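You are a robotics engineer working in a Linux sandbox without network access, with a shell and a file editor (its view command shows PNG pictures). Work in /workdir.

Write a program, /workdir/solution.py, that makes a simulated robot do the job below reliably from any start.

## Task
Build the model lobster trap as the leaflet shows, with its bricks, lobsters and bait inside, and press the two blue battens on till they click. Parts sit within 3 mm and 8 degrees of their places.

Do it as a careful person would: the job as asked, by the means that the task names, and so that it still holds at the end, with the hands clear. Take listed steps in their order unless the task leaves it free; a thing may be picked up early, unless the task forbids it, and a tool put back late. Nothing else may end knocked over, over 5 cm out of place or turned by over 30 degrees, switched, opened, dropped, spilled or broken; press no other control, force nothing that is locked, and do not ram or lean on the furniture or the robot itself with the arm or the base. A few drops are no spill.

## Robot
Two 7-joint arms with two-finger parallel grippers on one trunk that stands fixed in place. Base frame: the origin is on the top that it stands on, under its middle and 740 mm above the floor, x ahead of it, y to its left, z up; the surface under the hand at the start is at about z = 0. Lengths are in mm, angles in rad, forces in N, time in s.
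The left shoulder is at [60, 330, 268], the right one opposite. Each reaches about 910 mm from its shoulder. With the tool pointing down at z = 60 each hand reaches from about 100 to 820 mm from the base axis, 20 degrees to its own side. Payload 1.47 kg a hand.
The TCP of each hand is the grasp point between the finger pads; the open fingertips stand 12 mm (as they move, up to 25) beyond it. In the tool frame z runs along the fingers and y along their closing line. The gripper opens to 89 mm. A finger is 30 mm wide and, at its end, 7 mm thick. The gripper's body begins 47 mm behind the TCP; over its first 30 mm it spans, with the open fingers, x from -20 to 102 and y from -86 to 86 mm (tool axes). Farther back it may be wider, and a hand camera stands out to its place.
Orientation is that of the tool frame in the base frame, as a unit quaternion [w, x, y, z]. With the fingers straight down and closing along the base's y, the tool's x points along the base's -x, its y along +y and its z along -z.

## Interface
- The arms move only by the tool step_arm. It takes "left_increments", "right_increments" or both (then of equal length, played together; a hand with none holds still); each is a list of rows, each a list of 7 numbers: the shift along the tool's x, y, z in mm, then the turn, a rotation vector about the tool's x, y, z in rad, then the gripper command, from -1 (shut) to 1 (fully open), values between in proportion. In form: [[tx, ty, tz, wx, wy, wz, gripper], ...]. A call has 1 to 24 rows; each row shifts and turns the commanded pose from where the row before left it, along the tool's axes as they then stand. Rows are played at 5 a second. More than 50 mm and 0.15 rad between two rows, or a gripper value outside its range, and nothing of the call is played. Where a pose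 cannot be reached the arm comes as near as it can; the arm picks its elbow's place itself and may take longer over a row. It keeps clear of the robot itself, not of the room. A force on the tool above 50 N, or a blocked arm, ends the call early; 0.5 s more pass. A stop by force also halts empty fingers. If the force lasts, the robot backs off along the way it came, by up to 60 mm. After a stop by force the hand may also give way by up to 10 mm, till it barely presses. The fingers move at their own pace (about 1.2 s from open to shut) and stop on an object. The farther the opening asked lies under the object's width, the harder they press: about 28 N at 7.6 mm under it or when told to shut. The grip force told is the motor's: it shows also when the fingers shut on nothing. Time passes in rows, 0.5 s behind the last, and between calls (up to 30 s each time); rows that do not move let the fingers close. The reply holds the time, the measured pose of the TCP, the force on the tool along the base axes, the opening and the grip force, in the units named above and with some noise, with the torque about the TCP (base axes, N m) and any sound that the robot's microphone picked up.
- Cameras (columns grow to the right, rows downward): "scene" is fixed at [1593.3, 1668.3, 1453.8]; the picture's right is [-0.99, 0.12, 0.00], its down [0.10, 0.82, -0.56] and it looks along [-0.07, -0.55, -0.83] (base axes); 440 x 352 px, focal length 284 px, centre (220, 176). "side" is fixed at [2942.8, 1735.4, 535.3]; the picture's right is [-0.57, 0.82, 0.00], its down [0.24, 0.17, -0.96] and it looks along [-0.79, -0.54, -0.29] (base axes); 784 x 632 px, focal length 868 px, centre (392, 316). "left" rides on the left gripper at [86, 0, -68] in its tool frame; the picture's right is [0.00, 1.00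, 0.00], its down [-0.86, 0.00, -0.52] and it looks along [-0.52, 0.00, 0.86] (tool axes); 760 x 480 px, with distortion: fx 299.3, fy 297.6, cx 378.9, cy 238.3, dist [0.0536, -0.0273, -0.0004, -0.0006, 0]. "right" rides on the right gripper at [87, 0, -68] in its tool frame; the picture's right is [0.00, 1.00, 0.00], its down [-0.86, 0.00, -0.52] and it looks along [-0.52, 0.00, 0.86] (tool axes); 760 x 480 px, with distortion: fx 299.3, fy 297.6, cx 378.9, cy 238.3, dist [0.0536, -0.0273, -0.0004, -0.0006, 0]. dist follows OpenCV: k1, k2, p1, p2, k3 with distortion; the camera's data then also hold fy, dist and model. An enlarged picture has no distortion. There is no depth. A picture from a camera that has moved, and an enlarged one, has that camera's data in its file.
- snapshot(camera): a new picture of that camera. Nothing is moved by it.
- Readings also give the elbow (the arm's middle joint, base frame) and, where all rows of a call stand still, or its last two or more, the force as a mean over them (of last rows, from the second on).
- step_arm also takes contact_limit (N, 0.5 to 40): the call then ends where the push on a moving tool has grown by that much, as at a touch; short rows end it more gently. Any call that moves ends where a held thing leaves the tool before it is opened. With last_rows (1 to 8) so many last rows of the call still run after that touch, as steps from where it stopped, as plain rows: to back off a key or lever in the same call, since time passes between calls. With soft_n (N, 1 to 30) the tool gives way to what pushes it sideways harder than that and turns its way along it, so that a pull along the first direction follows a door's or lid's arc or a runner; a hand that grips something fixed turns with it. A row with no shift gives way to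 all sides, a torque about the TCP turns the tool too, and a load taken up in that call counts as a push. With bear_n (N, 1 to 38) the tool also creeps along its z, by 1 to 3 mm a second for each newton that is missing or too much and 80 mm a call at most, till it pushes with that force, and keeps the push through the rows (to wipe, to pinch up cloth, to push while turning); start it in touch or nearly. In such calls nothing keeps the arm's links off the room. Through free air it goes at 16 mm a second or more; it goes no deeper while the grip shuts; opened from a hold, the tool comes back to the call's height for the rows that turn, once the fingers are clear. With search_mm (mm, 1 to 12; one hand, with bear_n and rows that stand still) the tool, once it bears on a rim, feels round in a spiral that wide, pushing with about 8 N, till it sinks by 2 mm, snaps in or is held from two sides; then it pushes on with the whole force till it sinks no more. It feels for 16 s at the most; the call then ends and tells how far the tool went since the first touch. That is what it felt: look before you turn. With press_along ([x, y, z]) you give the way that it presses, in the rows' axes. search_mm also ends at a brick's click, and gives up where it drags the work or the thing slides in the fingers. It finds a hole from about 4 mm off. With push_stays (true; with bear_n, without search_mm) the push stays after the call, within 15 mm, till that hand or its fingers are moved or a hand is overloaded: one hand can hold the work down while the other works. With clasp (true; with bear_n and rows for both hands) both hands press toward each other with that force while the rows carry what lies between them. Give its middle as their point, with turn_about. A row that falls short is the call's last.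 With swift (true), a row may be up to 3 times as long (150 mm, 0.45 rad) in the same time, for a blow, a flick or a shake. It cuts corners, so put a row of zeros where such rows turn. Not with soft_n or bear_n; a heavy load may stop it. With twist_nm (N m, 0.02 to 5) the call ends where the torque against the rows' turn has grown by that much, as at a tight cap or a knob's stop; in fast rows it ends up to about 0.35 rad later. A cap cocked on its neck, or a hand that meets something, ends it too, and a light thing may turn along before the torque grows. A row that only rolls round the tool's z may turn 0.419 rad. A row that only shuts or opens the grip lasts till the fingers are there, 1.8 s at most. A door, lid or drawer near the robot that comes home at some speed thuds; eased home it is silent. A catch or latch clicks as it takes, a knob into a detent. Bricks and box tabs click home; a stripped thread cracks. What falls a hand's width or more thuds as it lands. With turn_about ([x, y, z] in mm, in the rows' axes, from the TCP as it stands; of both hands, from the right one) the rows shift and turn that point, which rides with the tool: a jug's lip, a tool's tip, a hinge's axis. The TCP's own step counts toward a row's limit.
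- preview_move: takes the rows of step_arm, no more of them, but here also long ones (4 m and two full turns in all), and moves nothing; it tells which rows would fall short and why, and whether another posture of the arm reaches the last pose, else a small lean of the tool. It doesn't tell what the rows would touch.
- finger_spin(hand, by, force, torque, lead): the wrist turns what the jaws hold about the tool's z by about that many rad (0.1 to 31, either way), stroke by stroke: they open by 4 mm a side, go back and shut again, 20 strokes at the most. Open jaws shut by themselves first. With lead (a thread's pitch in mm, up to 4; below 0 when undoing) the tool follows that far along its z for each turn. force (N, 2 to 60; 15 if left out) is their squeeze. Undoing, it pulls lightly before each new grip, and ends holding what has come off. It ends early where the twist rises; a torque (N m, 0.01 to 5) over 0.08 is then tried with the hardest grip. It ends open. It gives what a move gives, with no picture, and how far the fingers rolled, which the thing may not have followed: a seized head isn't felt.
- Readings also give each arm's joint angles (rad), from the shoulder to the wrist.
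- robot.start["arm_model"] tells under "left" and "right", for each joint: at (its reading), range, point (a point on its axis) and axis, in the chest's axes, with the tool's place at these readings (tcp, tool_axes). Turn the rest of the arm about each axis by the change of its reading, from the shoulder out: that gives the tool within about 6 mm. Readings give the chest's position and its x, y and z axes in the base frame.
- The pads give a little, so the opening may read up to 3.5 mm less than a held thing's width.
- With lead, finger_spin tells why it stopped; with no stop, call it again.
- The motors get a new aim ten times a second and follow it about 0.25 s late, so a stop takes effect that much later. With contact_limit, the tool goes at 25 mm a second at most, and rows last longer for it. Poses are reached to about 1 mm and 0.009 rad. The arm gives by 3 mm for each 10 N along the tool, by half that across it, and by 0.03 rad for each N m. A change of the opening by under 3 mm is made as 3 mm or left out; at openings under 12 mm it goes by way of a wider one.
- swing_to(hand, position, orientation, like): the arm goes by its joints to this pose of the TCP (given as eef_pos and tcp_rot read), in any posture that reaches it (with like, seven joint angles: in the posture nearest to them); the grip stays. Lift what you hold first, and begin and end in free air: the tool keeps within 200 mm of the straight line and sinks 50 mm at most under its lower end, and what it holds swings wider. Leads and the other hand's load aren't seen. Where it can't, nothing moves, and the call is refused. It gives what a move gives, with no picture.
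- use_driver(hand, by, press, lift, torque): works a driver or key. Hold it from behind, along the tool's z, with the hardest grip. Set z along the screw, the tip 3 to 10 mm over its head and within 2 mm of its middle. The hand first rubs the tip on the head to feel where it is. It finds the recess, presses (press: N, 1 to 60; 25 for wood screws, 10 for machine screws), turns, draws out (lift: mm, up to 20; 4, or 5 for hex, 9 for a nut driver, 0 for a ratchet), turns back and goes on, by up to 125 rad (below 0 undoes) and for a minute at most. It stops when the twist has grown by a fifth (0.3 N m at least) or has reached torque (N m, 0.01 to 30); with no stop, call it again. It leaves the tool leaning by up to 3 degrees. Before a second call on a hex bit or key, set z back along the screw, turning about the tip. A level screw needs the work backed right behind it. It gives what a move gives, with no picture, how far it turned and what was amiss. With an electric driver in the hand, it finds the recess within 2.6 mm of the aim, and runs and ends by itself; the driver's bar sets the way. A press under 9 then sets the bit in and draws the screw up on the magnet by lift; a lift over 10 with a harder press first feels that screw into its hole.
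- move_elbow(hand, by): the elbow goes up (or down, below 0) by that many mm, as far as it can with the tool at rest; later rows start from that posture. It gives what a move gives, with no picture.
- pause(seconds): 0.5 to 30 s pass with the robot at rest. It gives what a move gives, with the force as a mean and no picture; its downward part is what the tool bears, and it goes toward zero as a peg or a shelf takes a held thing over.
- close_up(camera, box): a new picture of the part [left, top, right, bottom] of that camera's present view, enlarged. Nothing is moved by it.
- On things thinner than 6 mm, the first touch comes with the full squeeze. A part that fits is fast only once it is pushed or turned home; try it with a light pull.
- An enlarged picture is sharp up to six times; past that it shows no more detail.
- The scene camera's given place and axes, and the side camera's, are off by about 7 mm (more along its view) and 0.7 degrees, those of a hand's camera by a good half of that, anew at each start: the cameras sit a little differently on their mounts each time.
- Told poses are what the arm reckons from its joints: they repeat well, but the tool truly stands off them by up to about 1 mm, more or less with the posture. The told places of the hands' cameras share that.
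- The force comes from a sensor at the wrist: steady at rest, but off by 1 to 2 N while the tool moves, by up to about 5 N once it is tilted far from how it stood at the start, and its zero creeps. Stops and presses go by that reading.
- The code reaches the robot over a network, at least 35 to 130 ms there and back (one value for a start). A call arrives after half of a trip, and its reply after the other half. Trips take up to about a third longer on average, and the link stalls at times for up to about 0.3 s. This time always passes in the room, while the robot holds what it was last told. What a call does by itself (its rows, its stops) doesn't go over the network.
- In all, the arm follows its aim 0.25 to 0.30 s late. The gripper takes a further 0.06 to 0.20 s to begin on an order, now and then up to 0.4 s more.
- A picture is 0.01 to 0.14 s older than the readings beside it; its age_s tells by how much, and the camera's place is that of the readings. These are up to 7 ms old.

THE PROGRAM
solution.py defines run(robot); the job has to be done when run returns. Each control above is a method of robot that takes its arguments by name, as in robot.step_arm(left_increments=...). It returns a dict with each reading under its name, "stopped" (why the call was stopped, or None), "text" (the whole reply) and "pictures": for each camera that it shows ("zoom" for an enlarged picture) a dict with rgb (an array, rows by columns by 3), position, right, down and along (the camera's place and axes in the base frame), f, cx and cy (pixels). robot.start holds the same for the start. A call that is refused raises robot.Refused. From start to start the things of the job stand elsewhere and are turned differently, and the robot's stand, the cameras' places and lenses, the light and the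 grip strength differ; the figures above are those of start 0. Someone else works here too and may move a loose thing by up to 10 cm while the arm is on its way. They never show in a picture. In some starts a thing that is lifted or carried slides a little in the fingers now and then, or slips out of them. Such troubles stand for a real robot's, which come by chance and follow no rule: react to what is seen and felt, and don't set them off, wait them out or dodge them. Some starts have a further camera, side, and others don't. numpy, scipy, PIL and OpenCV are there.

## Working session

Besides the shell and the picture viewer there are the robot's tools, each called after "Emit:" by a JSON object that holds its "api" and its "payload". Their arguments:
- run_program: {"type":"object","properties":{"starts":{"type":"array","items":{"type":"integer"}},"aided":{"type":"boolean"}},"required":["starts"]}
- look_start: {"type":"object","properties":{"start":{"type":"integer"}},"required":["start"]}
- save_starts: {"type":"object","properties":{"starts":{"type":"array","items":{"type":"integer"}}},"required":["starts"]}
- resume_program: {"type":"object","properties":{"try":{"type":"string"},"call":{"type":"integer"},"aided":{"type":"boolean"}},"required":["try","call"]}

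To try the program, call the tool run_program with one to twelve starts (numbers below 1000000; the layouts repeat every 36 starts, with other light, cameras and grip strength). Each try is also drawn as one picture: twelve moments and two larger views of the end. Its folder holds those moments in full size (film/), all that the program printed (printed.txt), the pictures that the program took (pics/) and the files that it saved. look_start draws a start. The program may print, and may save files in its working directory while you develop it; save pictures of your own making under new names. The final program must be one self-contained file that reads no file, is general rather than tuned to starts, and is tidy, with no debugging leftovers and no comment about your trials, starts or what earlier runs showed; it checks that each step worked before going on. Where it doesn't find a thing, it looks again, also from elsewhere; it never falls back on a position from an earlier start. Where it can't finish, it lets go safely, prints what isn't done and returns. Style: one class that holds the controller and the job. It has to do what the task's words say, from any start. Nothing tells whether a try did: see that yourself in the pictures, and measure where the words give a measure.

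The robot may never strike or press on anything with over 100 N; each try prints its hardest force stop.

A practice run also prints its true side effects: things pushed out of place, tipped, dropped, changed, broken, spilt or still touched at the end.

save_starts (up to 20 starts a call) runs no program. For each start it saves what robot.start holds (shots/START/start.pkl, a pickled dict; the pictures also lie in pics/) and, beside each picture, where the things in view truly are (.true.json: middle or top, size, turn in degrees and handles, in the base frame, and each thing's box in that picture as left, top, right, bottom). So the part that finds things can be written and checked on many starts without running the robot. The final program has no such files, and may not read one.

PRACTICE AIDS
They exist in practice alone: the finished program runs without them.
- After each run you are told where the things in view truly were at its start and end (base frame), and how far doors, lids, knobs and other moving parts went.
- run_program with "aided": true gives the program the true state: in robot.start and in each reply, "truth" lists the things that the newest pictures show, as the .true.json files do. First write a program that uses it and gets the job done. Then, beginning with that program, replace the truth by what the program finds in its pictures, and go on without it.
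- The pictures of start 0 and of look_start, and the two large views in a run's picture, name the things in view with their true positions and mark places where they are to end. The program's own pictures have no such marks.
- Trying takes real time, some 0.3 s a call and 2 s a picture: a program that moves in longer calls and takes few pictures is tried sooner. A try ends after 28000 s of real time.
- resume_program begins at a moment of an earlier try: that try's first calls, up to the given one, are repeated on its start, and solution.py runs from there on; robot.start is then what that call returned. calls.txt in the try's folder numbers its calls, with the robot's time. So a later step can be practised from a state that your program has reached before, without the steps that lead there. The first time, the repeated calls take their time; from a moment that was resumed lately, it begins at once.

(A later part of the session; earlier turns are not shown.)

Emit:
{"api": "run_program", "payload": {"starts": [0,1,2,5,6,8,10,11]}}

```text
start 0: the program ran to its end; ended at 463 s after 216 calls; force stops 0; side effects: lt end1 is still touched; picture: runs/012_start0/film.png
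truly, at the start (base frame, mm): trap floor middle [495.0, 69.0, 23.0], turned 166.0 degrees; side panel middle [433.0, -234.0, 52.0], turned 90.0 degrees; side panel middle [383.0, -234.0, 52.0], turned 90.0 degrees; top lath middle [629.0, -233.0, 30.0], turned 90.0 degrees; top lath middle [583.0, -234.0, 30.0], turned 90.0 degrees; top lath middle [537.0, -234.0, 30.0], turned 90.0 degrees; top lath middle [491.0, -234.0, 30.0], turned 90.0 degrees; end frame middle [435.0, 265.0, 61.0], turned 90.0 degrees; end frame middle [435.0, 355.0, 61.0], turned 90.0 degrees; net frame middle [435.0, 310.0, 53.0], turned 90.0 degrees; ballast brick middle [560.0, 270.0, 27.0], turned 90.0 degrees; toy lobster middle [635.0, 290.0, 21.0], turned 90.0 degrees; ballast brick middle [560.0, 355.0, 27.0], turned 90.0 degrees; toy lobster middle [635.0, 400.0, 21.0], turned 90.0 degrees; bait bead middle [565.0, 425.0, 32.0], turned 90.0 degrees; model buoy middle [584.0, 575.0, 15.0], turned 179.0 degrees
truly, at the end (base frame, mm): trap floor middle [496.0, 69.0, 23.0], turned 166.0 degrees; side panel middle [515.0, 146.0, 55.0], turned 166.0 degrees; side panel middle [478.0, -9.0, 55.0], turned -14.0 degrees; top lath middle [629.0, -233.0, 30.0], turned 90.0 degrees; top lath middle [583.0, -234.0, 30.0], turned 90.0 degrees; top lath middle [537.0, -234.0, 30.0], turned 90.0 degrees; top lath middle [491.0, -234.0, 30.0], turned 90.0 degrees; end frame middle [435.0, 265.0, 61.0], turned 90.0 degrees; end frame middle [609.0, 42.0, 193.0], turned -14.0 degrees; net frame middle [435.0, 310.0, 53.0], turned 90.0 degrees; ballast brick middle [565.0, 106.0, 15.0], turned 166.0 degrees; toy lobster middle [433.0, 47.0, 19.0], turned 166.0 degrees; ballast brick middle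 [540.0, 4.0, 15.0], turned 166.0 degrees; toy lobster middle [450.0, 117.0, 19.0], turned 167.0 degrees; bait bead middle [552.0, 55.0, 20.0], turned -7.0 degrees; model buoy middle [584.0, 575.0, 15.0], turned 179.0 degrees
Not finished: the trap isn't where it was

start 1: the program ran to its end; ended at 678 s after 283 calls; force stops 0; side effects: none; picture: runs/012_start1/film.png
truly, at the start (base frame, mm): trap floor middle [495.0, 60.0, 23.0], turned 79.0 degrees; side panel middle [436.0, -247.0, 52.0], turned 88.0 degrees; side panel middle [386.0, -245.0, 52.0], turned 88.0 degrees; top lath middle [632.0, -255.0, 30.0], turned 88.0 degrees; top lath middle [586.0, -253.0, 30.0], turned 88.0 degrees; top lath middle [540.0, -251.0, 30.0], turned 88.0 degrees; top lath middle [494.0, -249.0, 30.0], turned 88.0 degrees; end frame middle [404.0, 261.0, 61.0], turned 91.0 degrees; end frame middle [403.0, 351.0, 61.0], turned 91.0 degrees; net frame middle [403.0, 306.0, 53.0], turned 91.0 degrees; ballast brick middle [690.0, 332.0, 9.0], turned 86.0 degrees; toy lobster middle [604.0, 288.0, 21.0], turned 91.0 degrees; ballast brick middle [514.0, 315.0, 27.0], turned -28.0 degrees; toy lobster middle [602.0, 398.0, 21.0], turned 91.0 degrees; bait bead middle [508.0, 397.0, 32.0], turned -115.0 degrees; model buoy middle [532.0, 472.0, 53.0], turned 91.0 degrees
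truly, at the end (base frame, mm): trap floor middle [495.0, 59.0, 23.0], turned 79.0 degrees; side panel middle [574.0, 44.0, 55.0], turned 79.0 degrees; side panel middle [344.0, -262.0, 18.0], turned 87.0 degrees; top lath middle [632.0, -255.0, 30.0], turned 88.0 degrees; top lath middle [586.0, -253.0, 30.0], turned 88.0 degrees; top lath middle [540.0, -251.0, 30.0], turned 88.0 degrees; top lath middle [494.0, -249.0, 30.0], turned 88.0 degrees; end frame middle [404.0, 261.0, 61.0], turned 91.0 degrees; end frame middle [403.0, 351.0, 61.0], turned 91.0 degrees; net frame middle [403.0, 306.0, 53.0], turned 91.0 degrees; ballast brick middle [537.0, -7.0, 15.0], turned 79.0 degrees; toy lobster middle [541.0, 107.0, 19.0], turned 79.0 degrees; ballast brick middle [433.0, 13.0, 15.0], turned -101.0 degrees; toy lobster middle [470.0, 121.0, 19.0], turned 79.0 degrees; bait bead middle [484.0, 3.0, 20.0], turned -35.0 degrees; model buoy middle [532.0, 472.0, 53.0], turned 91.0 degrees
Not finished: no side panel can be taken

start 2: the program ran to its end; ended at 824 s after 423 calls; force stops 0; side effects: none; picture: runs/012_start2/film.png
truly, at the start (base frame, mm): trap floor middle [477.0, -39.0, 23.0], turned 91.0 degrees; side panel middle [434.0, -352.0, 52.0], turned 90.0 degrees; side panel middle [384.0, -352.0, 52.0], turned 90.0 degrees; top lath middle [630.0, -353.0, 30.0], turned 90.0 degrees; top lath middle [584.0, -353.0, 30.0], turned 90.0 degrees; top lath middle [538.0, -352.0, 30.0], turned 90.0 degrees; top lath middle [492.0, -352.0, 30.0], turned 90.0 degrees; end frame middle [431.0, 168.0, 61.0], turned 87.0 degrees; end frame middle [436.0, 258.0, 61.0], turned 87.0 degrees; net frame middle [433.0, 213.0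, 53.0], turned 87.0 degrees; ballast brick middle [708.0, 317.0, 9.0], turned 94.0 degrees; toy lobster middle [632.0, 182.0, 21.0], turned 87.0 degrees; ballast brick middle [543.0, 170.0, 27.0], turned 157.0 degrees; toy lobster middle [638.0, 292.0, 21.0], turned 87.0 degrees; bait bead middle [557.0, 331.0, 32.0], turned -96.0 degrees; model buoy middle [573.0, 370.0, 53.0], turned 87.0 degrees
truly, at the end (base frame, mm): trap floor middle [478.0, -40.0, 23.0], turned 91.0 degrees; side panel middle [558.0, -39.0, 55.0], turned 91.0 degrees; side panel middle [398.0, -42.0, 55.0], turned -89.0 degrees; top lath middle [497.0, -40.0, 107.0], turned 91.0 degrees; top lath middle [460.0, -41.0, 107.0], turned 91.0 degrees; top lath middle [532.0, -40.0, 107.0], turned 91.0 degrees; top lath middle [424.0, -42.0, 107.0], turned 91.0 degrees; end frame middle [476.0, 75.0, 64.0], turned 91.0 degrees; end frame middle [480.0, -155.0, 64.0], turned -89.0 degrees; net frame middle [478.0, -40.0, 56.0], turned -89.0 degrees; ballast brick middle [426.0, -99.0, 15.0], turned 91.0 degrees; toy lobster middle [441.0, 15.0, 19.0], turned 91.0 degrees; ballast brick middle [533.0, -97.0, 15.0], turned 91.0 degrees; toy lobster middle [513.0, 16.0, 19.0], turned 91.0 degrees; bait bead middle [480.0, -98.0, 20.0], turned -66.0 degrees; model buoy middle [427.0, 271.0, 33.0], turned 165.0 degrees
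Not finished: the fingers didn't get hold of the batten

start 5: the program ran to its end; ended at 743 s after 380 calls; force stops 0; side effects: none; picture: runs/012_start5/film.png
truly, at the start (base frame, mm): trap floor middle [525.0, 27.0, 23.0], turned 87.0 degrees; side panel middle [436.0, -267.0, 52.0], turned 88.0 degrees; side panel middle [386.0, -266.0, 52.0], turned 88.0 degrees; top lath middle [632.0, -273.0, 30.0], turned 88.0 degrees; top lath middle [586.0, -272.0, 30.0], turned 88.0 degrees; top lath middle [540.0, -270.0, 30.0], turned 88.0 degrees; top lath middle [494.0, -269.0, 30.0], turned 88.0 degrees; end frame middle [435.0, 215.0, 61.0], turned 90.0 degrees; end frame middle [435.0, 305.0, 61.0], turned 90.0 degrees; net frame middle [435.0, 260.0, 53.0], turned 90.0 degrees; ballast brick middle [560.0, 220.0, 27.0], turned 90.0 degrees; toy lobster middle [635.0, 240.0, 21.0], turned 90.0 degrees; ballast brick middle [582.0, 309.0, 27.0], turned -96.0 degrees; toy lobster middle [635.0, 350.0, 21.0], turned 90.0 degrees; bait bead middle [552.0, 407.0, 32.0], turned -155.0 degrees; model buoy middle [599.0, 507.0, 15.0], turned -28.0 degrees
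truly, at the end (base frame, mm): trap floor middle [523.0, 22.0, 23.0], turned 87.0 degrees; side panel middle [603.0, 18.0, 55.0], turned 87.0 degrees; side panel middle [444.0, 27.0, 55.0], turned 87.0 degrees; top lath middle [506.0, 23.0, 107.0], turned -93.0 degrees; top lath middle [470.0, 26.0, 107.0], turned -93.0 degrees; top lath middle [542.0, 22.0, 107.0], turned -93.0 degrees; top lath middle [577.0, 20.0, 107.0], turned -93.0 degrees; end frame middle [517.0, -93.0, 64.0], turned -93.0 degrees; end frame middle [530.0, 137.0, 64.0], turned 87.0 degrees; net frame middle [524.0, 22.0, 56.0], turned 87.0 degrees; ballast brick middle [468.0, -32.0, 15.0], turned 87.0 degrees; toy lobster middle [490.0, 80.0, 19.0], turned 87.0 degrees; ballast brick middle [573.0, -38.0, 15.0], turned -93.0 degrees; toy lobster middle [563.0, 76.0, 19.0], turned 87.0 degrees; bait bead middle [521.0, -36.0, 20.0], turned 91.0 degrees; model buoy middle [599.0, 507.0, 15.0], turned -28.0 degrees
Not finished: no buoy can be taken

start 6: the program ran to its end; ended at 426 s after 146 calls; force stops 0; side effects: none; picture: runs/012_start6/film.png
truly, at the start (base frame, mm): trap floor middle [563.0, 51.0, 23.0], turned 5.0 degrees; side panel middle [450.0, -249.0, 52.0], turned 88.0 degrees; side panel middle [400.0, -247.0, 52.0], turned 88.0 degrees; top lath middle [646.0, -255.0, 30.0], turned 88.0 degrees; top lath middle [600.0, -254.0, 30.0], turned 88.0 degrees; top lath middle [554.0, -252.0, 30.0], turned 88.0 degrees; top lath middle [508.0, -251.0, 30.0], turned 88.0 degrees; end frame middle [435.0, 265.0, 61.0], turned 90.0 degrees; end frame middle [435.0, 355.0, 61.0], turned 90.0 degrees; net frame middle [435.0, 310.0, 53.0],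 turned 90.0 degrees; ballast brick middle [560.0, 270.0, 27.0], turned 90.0 degrees; toy lobster middle [635.0, 290.0, 21.0], turned 90.0 degrees; ballast brick middle [566.0, 328.0, 27.0], turned -169.0 degrees; toy lobster middle [635.0, 400.0, 21.0], turned 90.0 degrees; bait bead middle [539.0, 455.0, 32.0], turned -131.0 degrees; model buoy middle [569.0, 577.0, 15.0], turned -1.0 degrees
truly, at the end (base frame, mm): trap floor middle [563.0, 51.0, 23.0], turned 5.0 degrees; side panel middle [450.0, -249.0, 52.0], turned 88.0 degrees; side panel middle [400.0, -247.0, 52.0], turned 88.0 degrees; top lath middle [646.0, -255.0, 30.0], turned 88.0 degrees; top lath middle [600.0, -254.0, 30.0], turned 88.0 degrees; top lath middle [554.0, -252.0, 30.0], turned 88.0 degrees; top lath middle [508.0, -251.0, 30.0], turned 88.0 degrees; end frame middle [435.0, 265.0, 61.0], turned 90.0 degrees; end frame middle [435.0, 355.0, 61.0], turned 90.0 degrees; net frame middle [435.0, 310.0, 53.0], turned 90.0 degrees; ballast brick middle [560.0, 270.0, 27.0], turned 90.0 degrees; toy lobster middle [635.0, 290.0, 21.0], turned 90.0 degrees; ballast brick middle [566.0, 328.0, 27.0], turned -169.0 degrees; toy lobster middle [635.0, 400.0, 21.0], turned 90.0 degrees; bait bead middle [534.0, 54.0, 17.0], turned 108.0 degrees; model buoy middle [569.0, 577.0, 15.0], turned -1.0 degrees
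Not finished: no bead can be taken

start 8: the program ran to its end; ended at 344 s after 138 calls; force stops 0; side effects: none; picture: runs/012_start8/film.png
truly, at the start (base frame, mm): trap floor middle [503.0, -123.0, 23.0], turned 157.0 degrees; side panel middle [431.0, -425.0, 52.0], turned 88.0 degrees; side panel middle [382.0, -424.0, 52.0], turned 88.0 degrees; top lath middle [627.0, -430.0, 30.0], turned 88.0 degrees; top lath middle [581.0, -429.0, 30.0], turned 88.0 degrees; top lath middle [535.0, -428.0, 30.0], turned 88.0 degrees; top lath middle [489.0, -427.0, 30.0], turned 88.0 degrees; end frame middle [435.0, 65.0, 61.0], turned 90.0 degrees; end frame middle [435.0, 155.0, 61.0], turned 90.0 degrees; net frame middle [435.0, 110.0, 53.0], turned 90.0 degrees; ballast brick middle [560.0, 70.0, 27.0], turned 90.0 degrees; toy lobster middle [635.0, 90.0, 21.0], turned 90.0 degrees; ballast brick middle [546.0, 141.0, 27.0], turned -75.0 degrees; toy lobster middle [635.0, 200.0, 21.0], turned 90.0 degrees; bait bead middle [565.0, 225.0, 32.0], turned 90.0 degrees; model buoy middle [565.0, 275.0, 53.0], turned 90.0 degrees
truly, at the end (base frame, mm): trap floor middle [503.0, -123.0, 23.0], turned 157.0 degrees; side panel middle [431.0, -425.0, 52.0], turned 88.0 degrees; side panel middle [382.0, -424.0, 52.0], turned 88.0 degrees; top lath middle [627.0, -430.0, 30.0], turned 88.0 degrees; top lath middle [581.0, -429.0, 30.0], turned 88.0 degrees; top lath middle [535.0, -428.0, 30.0], turned 88.0 degrees; top lath middle [489.0, -427.0, 30.0], turned 88.0 degrees; end frame middle [435.0, 65.0, 61.0], turned 90.0 degrees; end frame middle [435.0, 155.0, 61.0], turned 90.0 degrees; net frame middle [435.0, 110.0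, 53.0], turned 90.0 degrees; ballast brick middle [577.0, -97.0, 15.0], turned 157.0 degrees; toy lobster middle [465.0, -69.0, 19.0], turned 157.0 degrees; ballast brick middle [546.0, 141.0, 27.0], turned -75.0 degrees; toy lobster middle [437.0, -135.0, 19.0], turned 158.0 degrees; bait bead middle [555.0, -145.0, 20.0], turned -179.0 degrees; model buoy middle [565.0, 275.0, 53.0], turned 90.0 degrees
Not finished: there is no place to watch from

start 10: the program ran to its end; ended at 912 s after 516 calls; force stops 0; side effects: none; picture: runs/012_start10/film.png
truly, at the start (base frame, mm): trap floor middle [473.0, -33.0, 23.0], turned 90.0 degrees; side panel middle [438.0, -322.0, 52.0], turned 87.0 degrees; side panel middle [388.0, -319.0, 52.0], turned 87.0 degrees; top lath middle [634.0, -332.0, 30.0], turned 87.0 degrees; top lath middle [588.0, -330.0, 30.0], turned 87.0 degrees; top lath middle [542.0, -328.0, 30.0], turned 87.0 degrees; top lath middle [496.0, -325.0, 30.0], turned 87.0 degrees; end frame middle [410.0, 168.0, 61.0], turned 88.0 degrees; end frame middle [414.0, 257.0, 61.0], turned 88.0 degrees; net frame middle [412.0, 212.0, 53.0], turned 88.0 degrees; ballast brick middle [681.0, 381.0, 22.0], turned 152.0 degrees; toy lobster middle [611.0, 184.0, 21.0], turned 88.0 degrees; ballast brick middle [528.0, 238.0, 27.0], turned 5.0 degrees; toy lobster middle [616.0, 294.0, 21.0], turned 88.0 degrees; bait bead middle [547.0, 322.0, 32.0], turned 88.0 degrees; model buoy middle [549.0, 372.0, 53.0], turned 88.0 degrees
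truly, at the end (base frame, mm): trap floor middle [474.0, -34.0, 23.0], turned 90.0 degrees; side panel middle [553.0, -33.0, 55.0], turned 90.0 degrees; side panel middle [394.0, -34.0, 55.0], turned 90.0 degrees; top lath middle [420.0, -35.0, 107.0], turned 90.0 degrees; top lath middle [492.0, -34.0, 107.0], turned 90.0 degrees; top lath middle [527.0, -34.0, 107.0], turned 90.0 degrees; top lath middle [456.0, -34.0, 107.0], turned 90.0 degrees; end frame middle [475.0, -148.0, 64.0], turned -90.0 degrees; end frame middle [473.0, 81.0, 64.0], turned 90.0 degrees; net frame middle [474.0, -34.0, 56.0], turned -89.0 degrees; ballast brick middle [421.0, -92.0, 15.0], turned 90.0 degrees; toy lobster middle [509.0, 22.0, 19.0], turned 90.0 degrees; ballast brick middle [528.0, -91.0, 15.0], turned -90.0 degrees; toy lobster middle [438.0, 22.0, 19.0], turned 91.0 degrees; bait bead middle [474.0, -91.0, 20.0], turned -80.0 degrees; model buoy middle [474.0, -34.0, 138.0], turned -143.0 degrees

start 11: the program ran to its end; ended at 884 s after 471 calls; force stops 0; side effects: none; picture: runs/012_start11/film.png
truly, at the start (base frame, mm): trap floor middle [539.0, 86.0, 23.0], turned -3.0 degrees; side panel middle [429.0, -203.0, 52.0], turned 97.0 degrees; side panel middle [379.0, -209.0, 52.0], turned 97.0 degrees; top lath middle [624.0, -180.0, 30.0], turned 97.0 degrees; top lath middle [578.0, -185.0, 30.0], turned 97.0 degrees; top lath middle [532.0, -191.0, 30.0], turned 97.0 degrees; top lath middle [487.0, -196.0, 30.0], turned 97.0 degrees; end frame middle [435.0, 265.0, 61.0], turned 90.0 degrees; end frame middle [435.0, 355.0, 61.0], turned 90.0 degrees; net frame middle [435.0, 310.0, 53.0], turned 90.0 degrees; ballast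 brick middle [560.0, 270.0, 27.0], turned 90.0 degrees; toy lobster middle [635.0, 290.0, 21.0], turned 90.0 degrees; ballast brick middle [560.0, 355.0, 27.0], turned 90.0 degrees; toy lobster middle [635.0, 400.0, 21.0], turned 90.0 degrees; bait bead middle [565.0, 425.0, 32.0], turned 90.0 degrees; model buoy middle [565.0, 475.0, 53.0], turned 90.0 degrees
truly, at the end (base frame, mm): trap floor middle [539.0, 86.0, 23.0], turned -3.0 degrees; side panel middle [536.0, 6.0, 55.0], turned -3.0 degrees; side panel middle [543.0, 166.0, 55.0], turned 177.0 degrees; top lath middle [538.0, 32.0, 107.0], turned 177.0 degrees; top lath middle [539.0, 68.0, 107.0], turned -3.0 degrees; top lath middle [543.0, 140.0, 107.0], turned 178.0 degrees; top lath middle [541.0, 104.0, 107.0], turned -3.0 degrees; end frame middle [655.0, 81.0, 64.0], turned 177.0 degrees; end frame middle [425.0, 91.0, 64.0], turned 177.0 degrees; net frame middle [539.0, 86.0, 56.0], turned 177.0 degrees; ballast brick middle [485.0, 141.0, 15.0], turned -3.0 degrees; toy lobster middle [598.0, 119.0, 19.0], turned -2.0 degrees; ballast brick middle [479.0, 35.0, 15.0], turned 178.0 degrees; toy lobster middle [595.0, 48.0, 19.0], turned -2.0 degrees; bait bead middle [481.0, 88.0, 20.0], turned -160.0 degrees; model buoy middle [539.0, 86.0, 138.0], turned 97.0 degrees
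```

```bash
cd /workdir; for s in 0 1 2 5 6 8 10 11; do echo "== $s $(tail -1 runs/012_start$s/log.txt)"; grep -h "SETBACK" runs/012_start$s/log.txt | cut -c1-120; done; grep -A22 " press " runs/012_start11/log.txt | head -26 | cut -c1-200
```

```text
== 0 216 463 62 824  END rss 320
216 463 62 824    SETBACK the trap isn't where it was
== 1 283 678 152 1135  END rss 336
193 417 59 753    SETBACK the side panel slipped out of the fingers
238 532 106 936   SETBACK no side panel can be taken
283 678 152 1135   SETBACK no side panel can be taken
== 2 423 824 85 1490  END rss 313
395 758 82 1394    SETBACK the fingers didn't get hold of the batten
409 791 84 1440    SETBACK the fingers didn't get hold of the batten
423 824 85 1490    SETBACK the fingers didn't get hold of the batten
== 5 380 743 79 1450  END rss 311
380 743 78 1450   SETBACK no buoy can be taken
380 743 79 1450   SETBACK no buoy can be taken
380 743 79 1450   SETBACK no buoy can be taken
== 6 146 426 124 695  END rss 323
56 171 44 305    SETBACK the bead slipped out of the fingers
101 284 86 491   SETBACK no bead can be taken
146 426 124 695   SETBACK no bead can be taken
== 8 138 344 58 608  END rss 312
136 338 56 600     SETBACK there is no place to watch from
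137 341 57 604     SETBACK there is no place to watch from
138 344 58 608     SETBACK there is no place to watch from
== 10 516 912 101 2019  END rss 311
419 762 93 1587   SETBACK the batten doesn't sit in its seat
473 851 99 1850    SETBACK the batten isn't where it was
== 11 471 884 90 1750  END rss 313
121 291 55 498    SETBACK the brick isn't where it was
406 794 87 1417   press left 
407 795 87 1418    > step l 1  [423.5  92.2 160. ] e [-0.6  0.9  0.1] F [ 0.  -0.1 -0.1] g 0.0 
408 796 87 1420    > step l 2 8 [424.6  90.4 152.6] e [ 0.  -0.2 -0.5] F [-0.4  0.1  0. ] g 0.0 
409 798 87 1426    > step l 8 6 [424.9  90.5 148.2] e [ -0.   -0.4 -11.1] F [-0.1 -0.2  0.2] g 0.0 stopped in row 6 (left hand): TOUCH
410 799 87 1432    > step l 2  [425.   90.5 148.1] e [ 0.  -0.1 -1.4] F [-0.4  0.1  2.6] g 0.0 
411 800 87 1438    > step l 2  [425.1  90.4 148.1] e [ 0.1 -0.2 -2.9] F [-0.8  2.   6.5] g 0.0 
412 801 87 1444    > step l 2  [425.5  90.6 148. ] e [-0.1 -0.6 -4.3] F [-1.   2.3  8.1] g 0.0 
413 802 87 1450    > step l 2  [426.5  90.2 148. ] e [ 0.3 -1.6 -5.8] F [-1.3  3.  11.6] g 0.0 
414 803 87 1457    > step l 2  [427.   90.2 148.1] e [ 0.3 -2.1 -7.4] F [-1.9  2.3 13.2] g 0.0 
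415 804 87 1466    > step l 2  [426.9  90.2 148.1] e [ 0.3 -2.  -8.9] F [-2.8  4.2 17.3] g 0.0 
416 805 87 1474    > step l 2  [427.   90.1 148.1] e [  0.4  -2.1 -10.4] F [-3.8  4.9 19.1] g 0.0 
417 806 87 1483    > step l 2  [427.1  90.  148.1] e [  0.5  -2.2 -11.9] F [-4.4  4.3 22.1] g 0.0 
418 807 87 1490    > step l 2  [427.3  89.9 148.1] e [  0.6  -2.4 -13.4] F [-5.1  4.7 24.1] g 0.0 
419 808 87 1497    > step l 2  [427.8  89.7 148.3] e [  0.8  -2.9 -15.1] F [-6.9  5.6 27.9] g 0.0 
420 809 87 1504    > step l 2  [428.   89.7 148.3] e [  0.8  -3.1 -16.6] F [-7.8  6.4 30.2] g 0.0 
421 810 87 1512    > step l 2  [428.1  89.6 148.3] e [  0.9  -3.2 -18.1] F [-8.4  8.4 33.7] g 0.0 
422 811 87 1520    > step l 2  [428.2  89.5 148.3] e [  1.   -3.3 -19.6] F [-9.2  9.  35.8] g 0.0 
423 812 87 1527    > step l 2  [428.2  89.5 148.2] e [  1.   -3.3 -21. ] F [-9.6  8.5 38.8] g 0.0 
424 814 87 1539    > step l 8  [427.8  89.8 163.2] e [-0.3  0.4 -0. ] F [-0.3  0.  -0.1] g 0.0 
425 815 87 1540    > step l 2  [427.8  89.9 163.1] e [-0.4  0.4  0.1] F [-0.1 -0.1  0.1] g 0.0 
425 815 87 1540   confirm left  [-115.    0.  120.]
427 815 88 1543    #200 trap [150] sh 0.67 ti 0.78 n 598 d [-0.01  1.66 -0.15] deg [-0.05 -0.01  0.05]
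427 815 88 1543    #201 trap [149] sh 0.65 ti 0.64 n 504 d [ 0.62 -1.44  0.47] deg [-0.09 -0.02  0.03]
--
448 854 89 1630   press left 
449 856 89 1631    > step l 1  [653.1  80.1 155.3] e [0.5 1.3 4.7] F [-0.3 -0.5  0.2] g 0.0 
```

View /workdir/runs/012_start11/film.png

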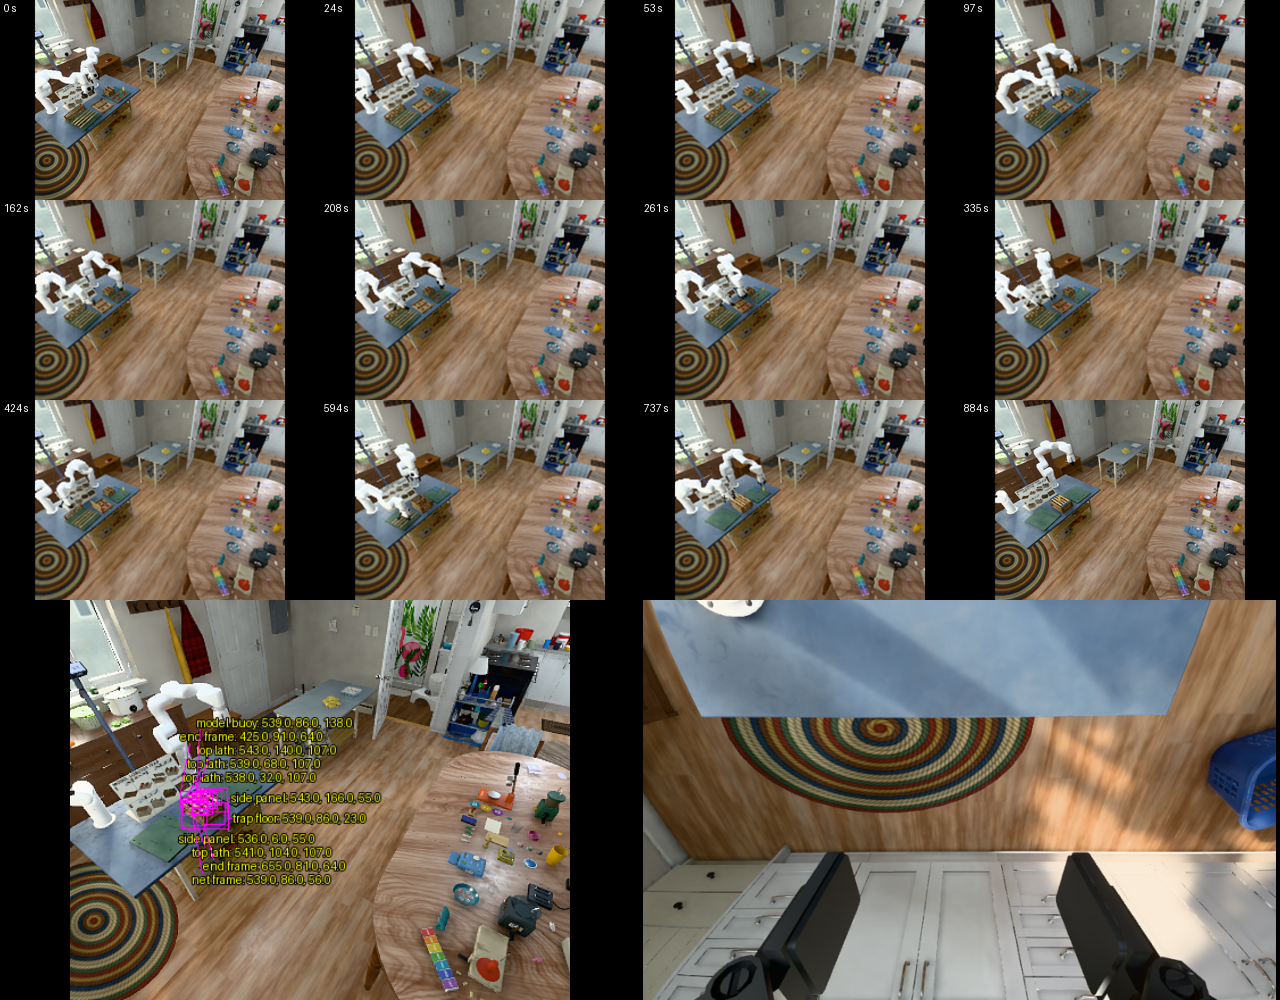

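```bash
cd /workdir && wc -l src/* && cat src/a_geom.py src/b_parts.py
```

```text
  185 src/a_geom.py
  124 src/b_parts.py
  155 src/c_arm.py
  451 src/d_sight.py
  121 src/e_plan.py
  599 src/f_job.py
   81 src/z_dev.py
 1716 total
from functools import lru_cache
from types import SimpleNamespace as Record

import cv2
import numpy as np
from scipy.optimize import least_squares
from scipy.spatial import ConvexHull
from scipy.spatial.transform import Rotation

X, Y, Z = np.eye(3)
WOOD = ("wood", "shaded wood")


# ---------------------------------------------------------------- rigid poses (4 x 4, mm)

def turn(vector):
    return cv2.Rodrigues(np.asarray(vector, float))[0]


def turn_vector(matrix):
    return Rotation.from_matrix(matrix).as_rotvec()


def pose(position=(0, 0, 0), axes=None, yaw=0.0):
    result = np.eye(4)
    result[:3, :3] = turn(Z * yaw) @ (np.eye(3) if axes is None else axes)
    result[:3, 3] = position
    return result


def invert(p):
    return pose(-p[:3, :3].T @ p[:3, 3], p[:3, :3].T)


def shifted(p, by):
    return pose(p[:3, 3] + by, p[:3, :3])


def apply(p, points):
    return np.asarray(points, float) @ p[:3, :3].T + p[:3, 3]


def twisted(p, twist):
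    """The pose moved by a shift and a turn, both in its own axes."""
    return p @ pose(twist[:3], turn(twist[3:]))


def twist_between(a, b):
    step = invert(a) @ b
    return np.r_[step[:3, 3], turn_vector(step[:3, :3])]


def upright(axes):
    """The nearest true rotation."""
    left, _, right = np.linalg.svd(np.asarray(axes, float))
    return left @ right


def unit(v):
    return v / np.maximum(np.linalg.norm(v, axis=-1, keepdims=True), 1e-9)


# ---------------------------------------------------------------- shapes made of convex solids

def solid(corners, spacing=2.5):
    """A convex solid with points along its edges.

    An edge point is a row: place, tangent, the two face normals, whether the edge is sharp (smooth ones show only
    as outlines) and how far it lies sunk under its face.
    """
    hull = ConvexHull(corners)
    normals = hull.equations[:, :3]
    rows = []
    for i, (face, neighbours) in enumerate(zip(hull.simplices, hull.neighbors)):
        for k, j in enumerate(neighbours):
            bend = normals[i] @ normals[j]
            if j > i and bend < 0.9999:
                a, b = hull.points[np.delete(face, k)]
                length = np.linalg.norm(b - a)
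                count = max(1, int(round(length / spacing)))
                rows += [np.r_[a + (b - a) * (n + 0.5) / count, (b - a) / length, normals[i], normals[j],
                               bend < 0.75, 0] for n in range(count)]
    planes = hull.equations[np.unique(hull.equations.round(4), axis=0, return_index=True)[1]]
    return Record(corners=hull.points[hull.vertices], planes=planes, edges=np.array(rows))


def box(x, y, z, spacing=2.5):
    return solid([(a, b, c) for a in x for b in y for c in z], spacing)


def circle(radius, count):
    angles = np.arange(count) * 2 * np.pi / count
    return radius * np.c_[np.cos(angles), np.sin(angles), np.zeros(count)]


def lathe(x, y, profile, count=20):
    return solid(np.vstack([circle(radius, count) + (x, y, z) for radius, z in profile]))


def ring(x, y, z, radius, facing=1, sunk=1.0):
    """Edge points of a hole's rim, which lies sunk under the face at z."""
    out = circle(1.0, 16)
    normal = np.tile(Z * facing, (16, 1))
    return np.c_[out * radius + (x, y, z - facing * sunk), np.cross(Z, out), normal, normal, np.ones(16),
                 np.full(16, sunk)]


def blob(middle, radii, yaw=0.0):
    """An ellipsoid with a flat top and bottom."""
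    corners = np.vstack([circle(np.sqrt(1 - h * h), 12) + (0, 0, h / 0.85) for h in (-0.85, -0.45, 0, 0.45, 0.85)])
    return solid(apply(pose(middle, yaw=yaw), corners * radii), 2.0)


def shape(solids, rings=(), colours=WOOD):
    corners = np.vstack([s.corners for s in solids])
    size = np.ptp(corners, axis=0)
    inner = [s.corners.mean(0) + (s.corners - s.corners.mean(0)) * share for s in solids for share in (0.3, 0.6)]
    return Record(solids=solids, corners=corners, edges=np.vstack([s.edges for s in solids] + list(rings)),
                  colours=colours, hue=colours[:1], inner=thinned(np.vstack(inner), 150), middle=corners.min(0) + size / 2,
                  radius=np.linalg.norm(size) / 2)


def joined(bodies):
    """One shape from several, given as (shape, pose)."""
    def moved(rows, where):
        return np.c_[apply(where, rows[:, :3]), (rows[:, 3:12].reshape(-1, 3) @ where[:3, :3].T).reshape(-1, 9),
                     rows[:, 12:]]

    solids = [Record(corners=apply(where, s.corners), planes=s.planes @ invert(where), edges=np.zeros((0, 14)))
              for form, where in bodies for s in form.solids]
    return shape(solids, [moved(form.edges, where) for form, where in bodies])


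def thinned(rows, most):
    return rows if len(rows) <= most else rows[np.linspace(0, len(rows) - 1, most).astype(int)]


def surface(solids, spacing):
    """Points spread over the faces of solids."""
    points = []
    for part in solids:
        for a, b, c in part.corners[ConvexHull(part.corners).simplices]:
            count = int(max(np.linalg.norm(u - v) for u, v in ((a, b), (b, c), (c, a))) / spacing) + 1
            i, j = np.triu_indices(count + 1)
            points.append(a + np.outer(i / count, b - a) + np.outer(1 - j / count, c - a))
    points = np.vstack([part.corners for part in solids] + points)
    return points[np.unique(np.floor(points / spacing), axis=0, return_index=True)[1]]


def depth_in(solids, points):
    """How far each point lies inside the solids (below 0: outside)."""
    return -np.min([(points @ part.planes[:, :3].T + part.planes[:, 3]).max(1) for part in solids], axis=0)


def span(middle, width):
    return middle - width / 2, middle + width / 2


# ---------------------------------------------------------------- height maps

def relief(bodies, middle, half, step, growth):
    """The height of the table and of bodies (shape, pose) round a point; the bodies are widened by growth."""
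    corner, count = np.asarray(middle[:2], float) - half, int(2 * half / step) + 1
    heights = np.zeros((count, count))
    for form, where in bodies:
        for part in form.solids:
            corners = apply(where, part.corners)
            low = np.clip(np.ceil((corners[:, :2].min(0) - growth - corner) / step), 0, count).astype(int)
            high = np.clip(np.floor((corners[:, :2].max(0) + growth - corner) / step) + 1, 0, count).astype(int)
            if (high > low).all():
                normals = part.planes[:, :3] @ where[:3, :3].T
                level = normals @ where[:3, 3] - part.planes[:, 3] + growth * np.hypot(normals[:, 0], normals[:, 1])
                x, y = (corner[k] + step * np.arange(low[k], high[k]) for k in (0, 1))
                rise = np.where(np.abs(normals[:, 2]) < 1e-5, 1e-5, normals[:, 2])
                z = (level - x[:, None, None] * normals[:, 0] - y[:, None] * normals[:, 1]) / rise
                top = np.minimum(z[..., rise > 0].min(2), corners[:, 2].max())
                patch = heights[low[0]:high[0], low[1]:high[1]]
                patch[:] = np.maximum(patch, np.where(top >= z[..., rise < 0].max(2), top, 0))
    return Record(corner=corner, step=step, heights=heights)


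def headroom(ground, points):
    """The least height of each set of points above a height map."""
    cells = np.clip(np.rint((points[..., :2] - ground.corner) / ground.step).astype(int), 0, len(ground.heights) - 1)
    return (points[..., 2] - ground.heights[cells[..., 0], cells[..., 1]]).min(-1)


# ---------------------------------------------------------------- the kit (each part's origin lies where it is seated)

SIDES = (-1, 1)
PEGS = (-54, -18, 18, 54)
TRAY_TOP = 18


def floor_shape():
    solids = [box((-129, 129), span(35.5 * n, 31), (0, 5)) for n in range(-2, 3)]
    solids += [box(span(x, 24), (-y, y), (5, 20)) for x, y in ((-115, 90), (0, 72), (115, 90))]
    for x, y, outer, inner, top in ((-57.4, 53, (67.3, 35.6), (57.6, 25.4), 11), (56, 36, (39.8, 22), (27, 9.3), 15)):
        for middle in (-y, y):
            for s in SIDES:
                solids += [box(span(x, outer[0]), (middle + s * inner[1] / 2, middle + s * outer[1] / 2), (5, top)),
                           box((x + s * inner[0] / 2, x + s * outer[0] / 2), span(middle, outer[1]), (5, top))]
    holes = [(x, s * y) for s in SIDES for x, y in ((-115, 80), (-115, 58), (0, 58), (115, 58), (115, 80))]
    return shape(solids + [lathe(-57.5, 0, [(2, 5), (2, 44), (1, 46)], 8)], [ring(x, y, 20, 3.8) for x, y in holes])


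def posts(apart, thickness, height):
    return [part for x in (-apart, apart) for part in (box(span(x, 14), span(0, thickness), (0, height)),
                                                       lathe(x, 0, [(2.2, -12), (3.5, -9.5), (3.5, 0)], 12))]


def frame_shape(rails, pegs, rings):
    return shape(posts(58, 16, 68) + [box((-68, 68), (-8, 8), (68, 82))] + [box((-51, 51), (-2, 2), z) for z in rails]
                 + [lathe(x, 0, [(2.5, 82), (2.5, 96), (1.5, 98)], 12) for x in pegs], rings)


def strip_shape(length, width, height, holes, radius, colours):
    rings = [ring(x, 0, z, radius, facing, 0.7) for x in holes for z, facing in ((height, 1), (0, -1))]
    return shape([box(span(0, length), span(0, width), (0, height))], rings, colours)


def lobster_shape():
    solids = [blob((3.1, 0, 7.8), (17, 10.6, 6.9)), blob((-16.3, 0, 6.1), (6.3, 9.4, 6.4)),
              blob((-22.3, 0, 5.3), (6.3, 8.8, 5.5)), blob((-28.3, 0, 4.5), (6.3, 8.2, 4.7)),
              blob((-35.3, 0, 2.4), (5.6, 11.2, 2.6)), box((-12, 12), (-3.9, 3.9), (-9, 2))]
    for s in SIDES:
        solids += [blob((17, s * 11.4, 3.8), (8, 2.6, 2.8), s * 0.75), blob((30.4, s * 15.8, 4.8), (11, 6, 4.6), s * -0.22)]
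    return shape(solids, colours=("lobster", "brick"))


def buoy_shape():
    profiles = ([(2, -10), (3, -8), (3, 0)], [(7, 0), (7, 12.3)], [(3, 69.5), (3, 80)],
                [(11.8, 12.3), (15, 18), (15, 42), (12.3, 54.5), (4.5, 69.5)])
    return shape([lathe(0, 0, profile) for profile in profiles], colours=("buoy", "paper", "wood"))


def leaflet_shape():
    sheet = solid([(x - back, y, z) for x, z in ((0, 0), (-152, 270)) for y in (-210, 210) for back in (0, 3)], 6)
    return shape([sheet, box((-193, 0), (-210, 210), (0, 2), 6)], colours=("paper",))


def half_turns(form, axes):
    """The moves that map a shape onto itself: none, and half turns about axes through its middle."""
    return [pose()] + [pose(form.middle) @ pose(axes=turn(axis * np.pi)) @ pose(-form.middle) for axis in axes]


def lying(form, turns, supports=(0, TRAY_TOP)):
    """The poses of a shape that is turned so and lies on the table or a tray."""
    return [pose(Z * (z - (form.corners @ turn(vector)[2]).min()), turn(vector)) for vector in turns for z in supports]


def grip(axis, width, face, slides, target=None):
    """A way to pinch a part: the closing axis, the width there, the box that the pinched faces span, the shifts of
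    the fingers that may be tried, and the point that they are best centred on."""
    ticks = [np.linspace(low, high, int((high - low) / 1.5) + 1) for low, high in face]
    points = np.stack(np.meshgrid(*ticks), -1).reshape(-1, 3)
    return Record(axis=axis, width=width, points=points, slides=slides, target=points.mean(0) if target is None else target)


def kind(name, form, seats=(), flips=(), usual=(), fallen=(), grips=(), entry=0.0, round_=False):
    """A sort of thing: its seats in the trap, the axes of its like turns, how it usually lies and how it may lie after
    a fall, its grips, and the height over its seat at which it starts to engage."""
    return Record(name=name, shape=form, seats=list(seats), flips=half_turns(form, flips), usual=list(usual),
                  fallen=list(fallen), grips=grips, entry=entry, round=round_)


def make_kinds():
    level, side, end, over = Z * 0, X * np.pi / 2, Y * np.pi / 2, X * np.pi
    slotted, across, middle = [pose(Z * TRAY_TOP)], np.pi / 2, (0, 0)
    near, far = (0, -5, 5, -10, 10), (0, -8, 8, -16, 16, -28, 28, -42, 42)
    tray = shape([box((-164.5, 164.5), (-134.5, 134.5), (0, TRAY_TOP), 5)], colours=("tray",))
    bead = shape([lathe(0, 0, [(8, 0), (12, 4), (12, 20), (6, 28)], 24)],
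                 [ring(0, 0, 28, 2.7, 1, 0.7), ring(0, 0, 0, 2.7, -1, 0.7)], ("bead", "brick"))
    brick = shape([box((-28, 28), (-12, 12), (0, 18))], colours=("brick", "lobster"))
    panel = shape(posts(115, 11, 80) + [box((-108, 108), (-2.5, 2.5), (z, z + 16)) for z in (4, 34, 64)])
    end_frame, net_frame = frame_shape([(6, 22), (37, 53)], PEGS, []), frame_shape([(0, 4)], [], [ring(0, 0, 82, 3.3)])
    lath = strip_shape(256, 18, 8, (-115, 115), 3.05, WOOD)
    batten = strip_shape(136, 16, 10, PEGS, 2.8, ("batten",))
    lobster, buoy = lobster_shape(), buoy_shape()
    bar = [grip(Y, 16, ((-64, 64), middle, (68, 82)), far)]
    return {sort.name: sort for sort in (
        kind("floor", floor_shape(), usual=[pose()]),
        kind("leaflet", leaflet_shape(), usual=[pose()]),
        kind("tray", tray, flips=[Z], usual=[pose()]),
        kind("bead", bead, [pose((-57.5, 0, 5))], [], lying(bead, [level]), lying(bead, [end, over]),
             [grip(Y, 24, ((-3, 3), middle, (4, 20)), near)], 41, True),
        kind("lobster", lobster, [pose((56, s * 36, 15)) for s in SIDES], [], slotted,
             lying(lobster, [X * 0.45, X * -0.45, over, side, -side]),
             [grip(Y, 21, ((-18, 6), middle, (3, 12)), (0, -2, 2), np.array([-8, 0, 7.5]))], 9),
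        kind("brick", brick, [pose((-57.4, s * 53, 5)) for s in SIDES], [X, Y, Z], lying(brick, [level, side]),
             lying(brick, [end]),
             [grip(Y, 24, ((-28, 28), middle, (0, 18)), far[:7]), grip(X, 56, (middle, (-12, 12), (0, 18)), near),
              grip(Z, 18, ((-28, 28), (-12, 12), (9, 9)), far[:7])], 6),
        kind("side panel", panel, [pose((0, s * 80, 20)) for s in SIDES], [Z], slotted, lying(panel, [side]),
             [grip(Y, 5, ((-64, 64), middle, (64, 80)), far)], 12),
        kind("end frame", end_frame, [pose((s * 115, 0, 20), yaw=across) for s in SIDES], [Z], slotted,
             lying(end_frame, [side]), bar, 12),
        kind("net frame", net_frame, [pose((0, 0, 20), yaw=across)], [Z], slotted, lying(net_frame, [side]), bar, 12),
        kind("lath", lath, [pose((0, y, 102)) for y in PEGS], [X, Y, Z], [pose(Z * 26)], lying(lath, [level, side]),
             [grip(Y, 18, ((-64, 64), middle, (0, 8)), far), grip(Z, 8, ((-64, 64), (-9, 9), (4, 4)), far)], 16),
        kind("buoy", buoy, [pose((0, 0, 102))], [], slotted + lying(buoy, [end]), [],
             [grip(Y, 30, ((-3, 3), middle, (18, 42)), near)], 10, True),
        kind("batten", batten, [pose((s * 115, 0, 110), yaw=across) for s in SIDES], [X, Y, Z], lying(batten, [level]),
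             lying(batten, [side]),
             [grip(Y, 16, ((-64, 64), middle, (0, 10)), far), grip(Z, 10, ((-64, 64), (-8, 8), (5, 5)), far)], 8))}


KINDS = make_kinds()
STEPS = (("bead", "lobster", "brick"), ("side panel",), ("end frame", "net frame"), ("lath",), ("buoy",), ("batten",))
```

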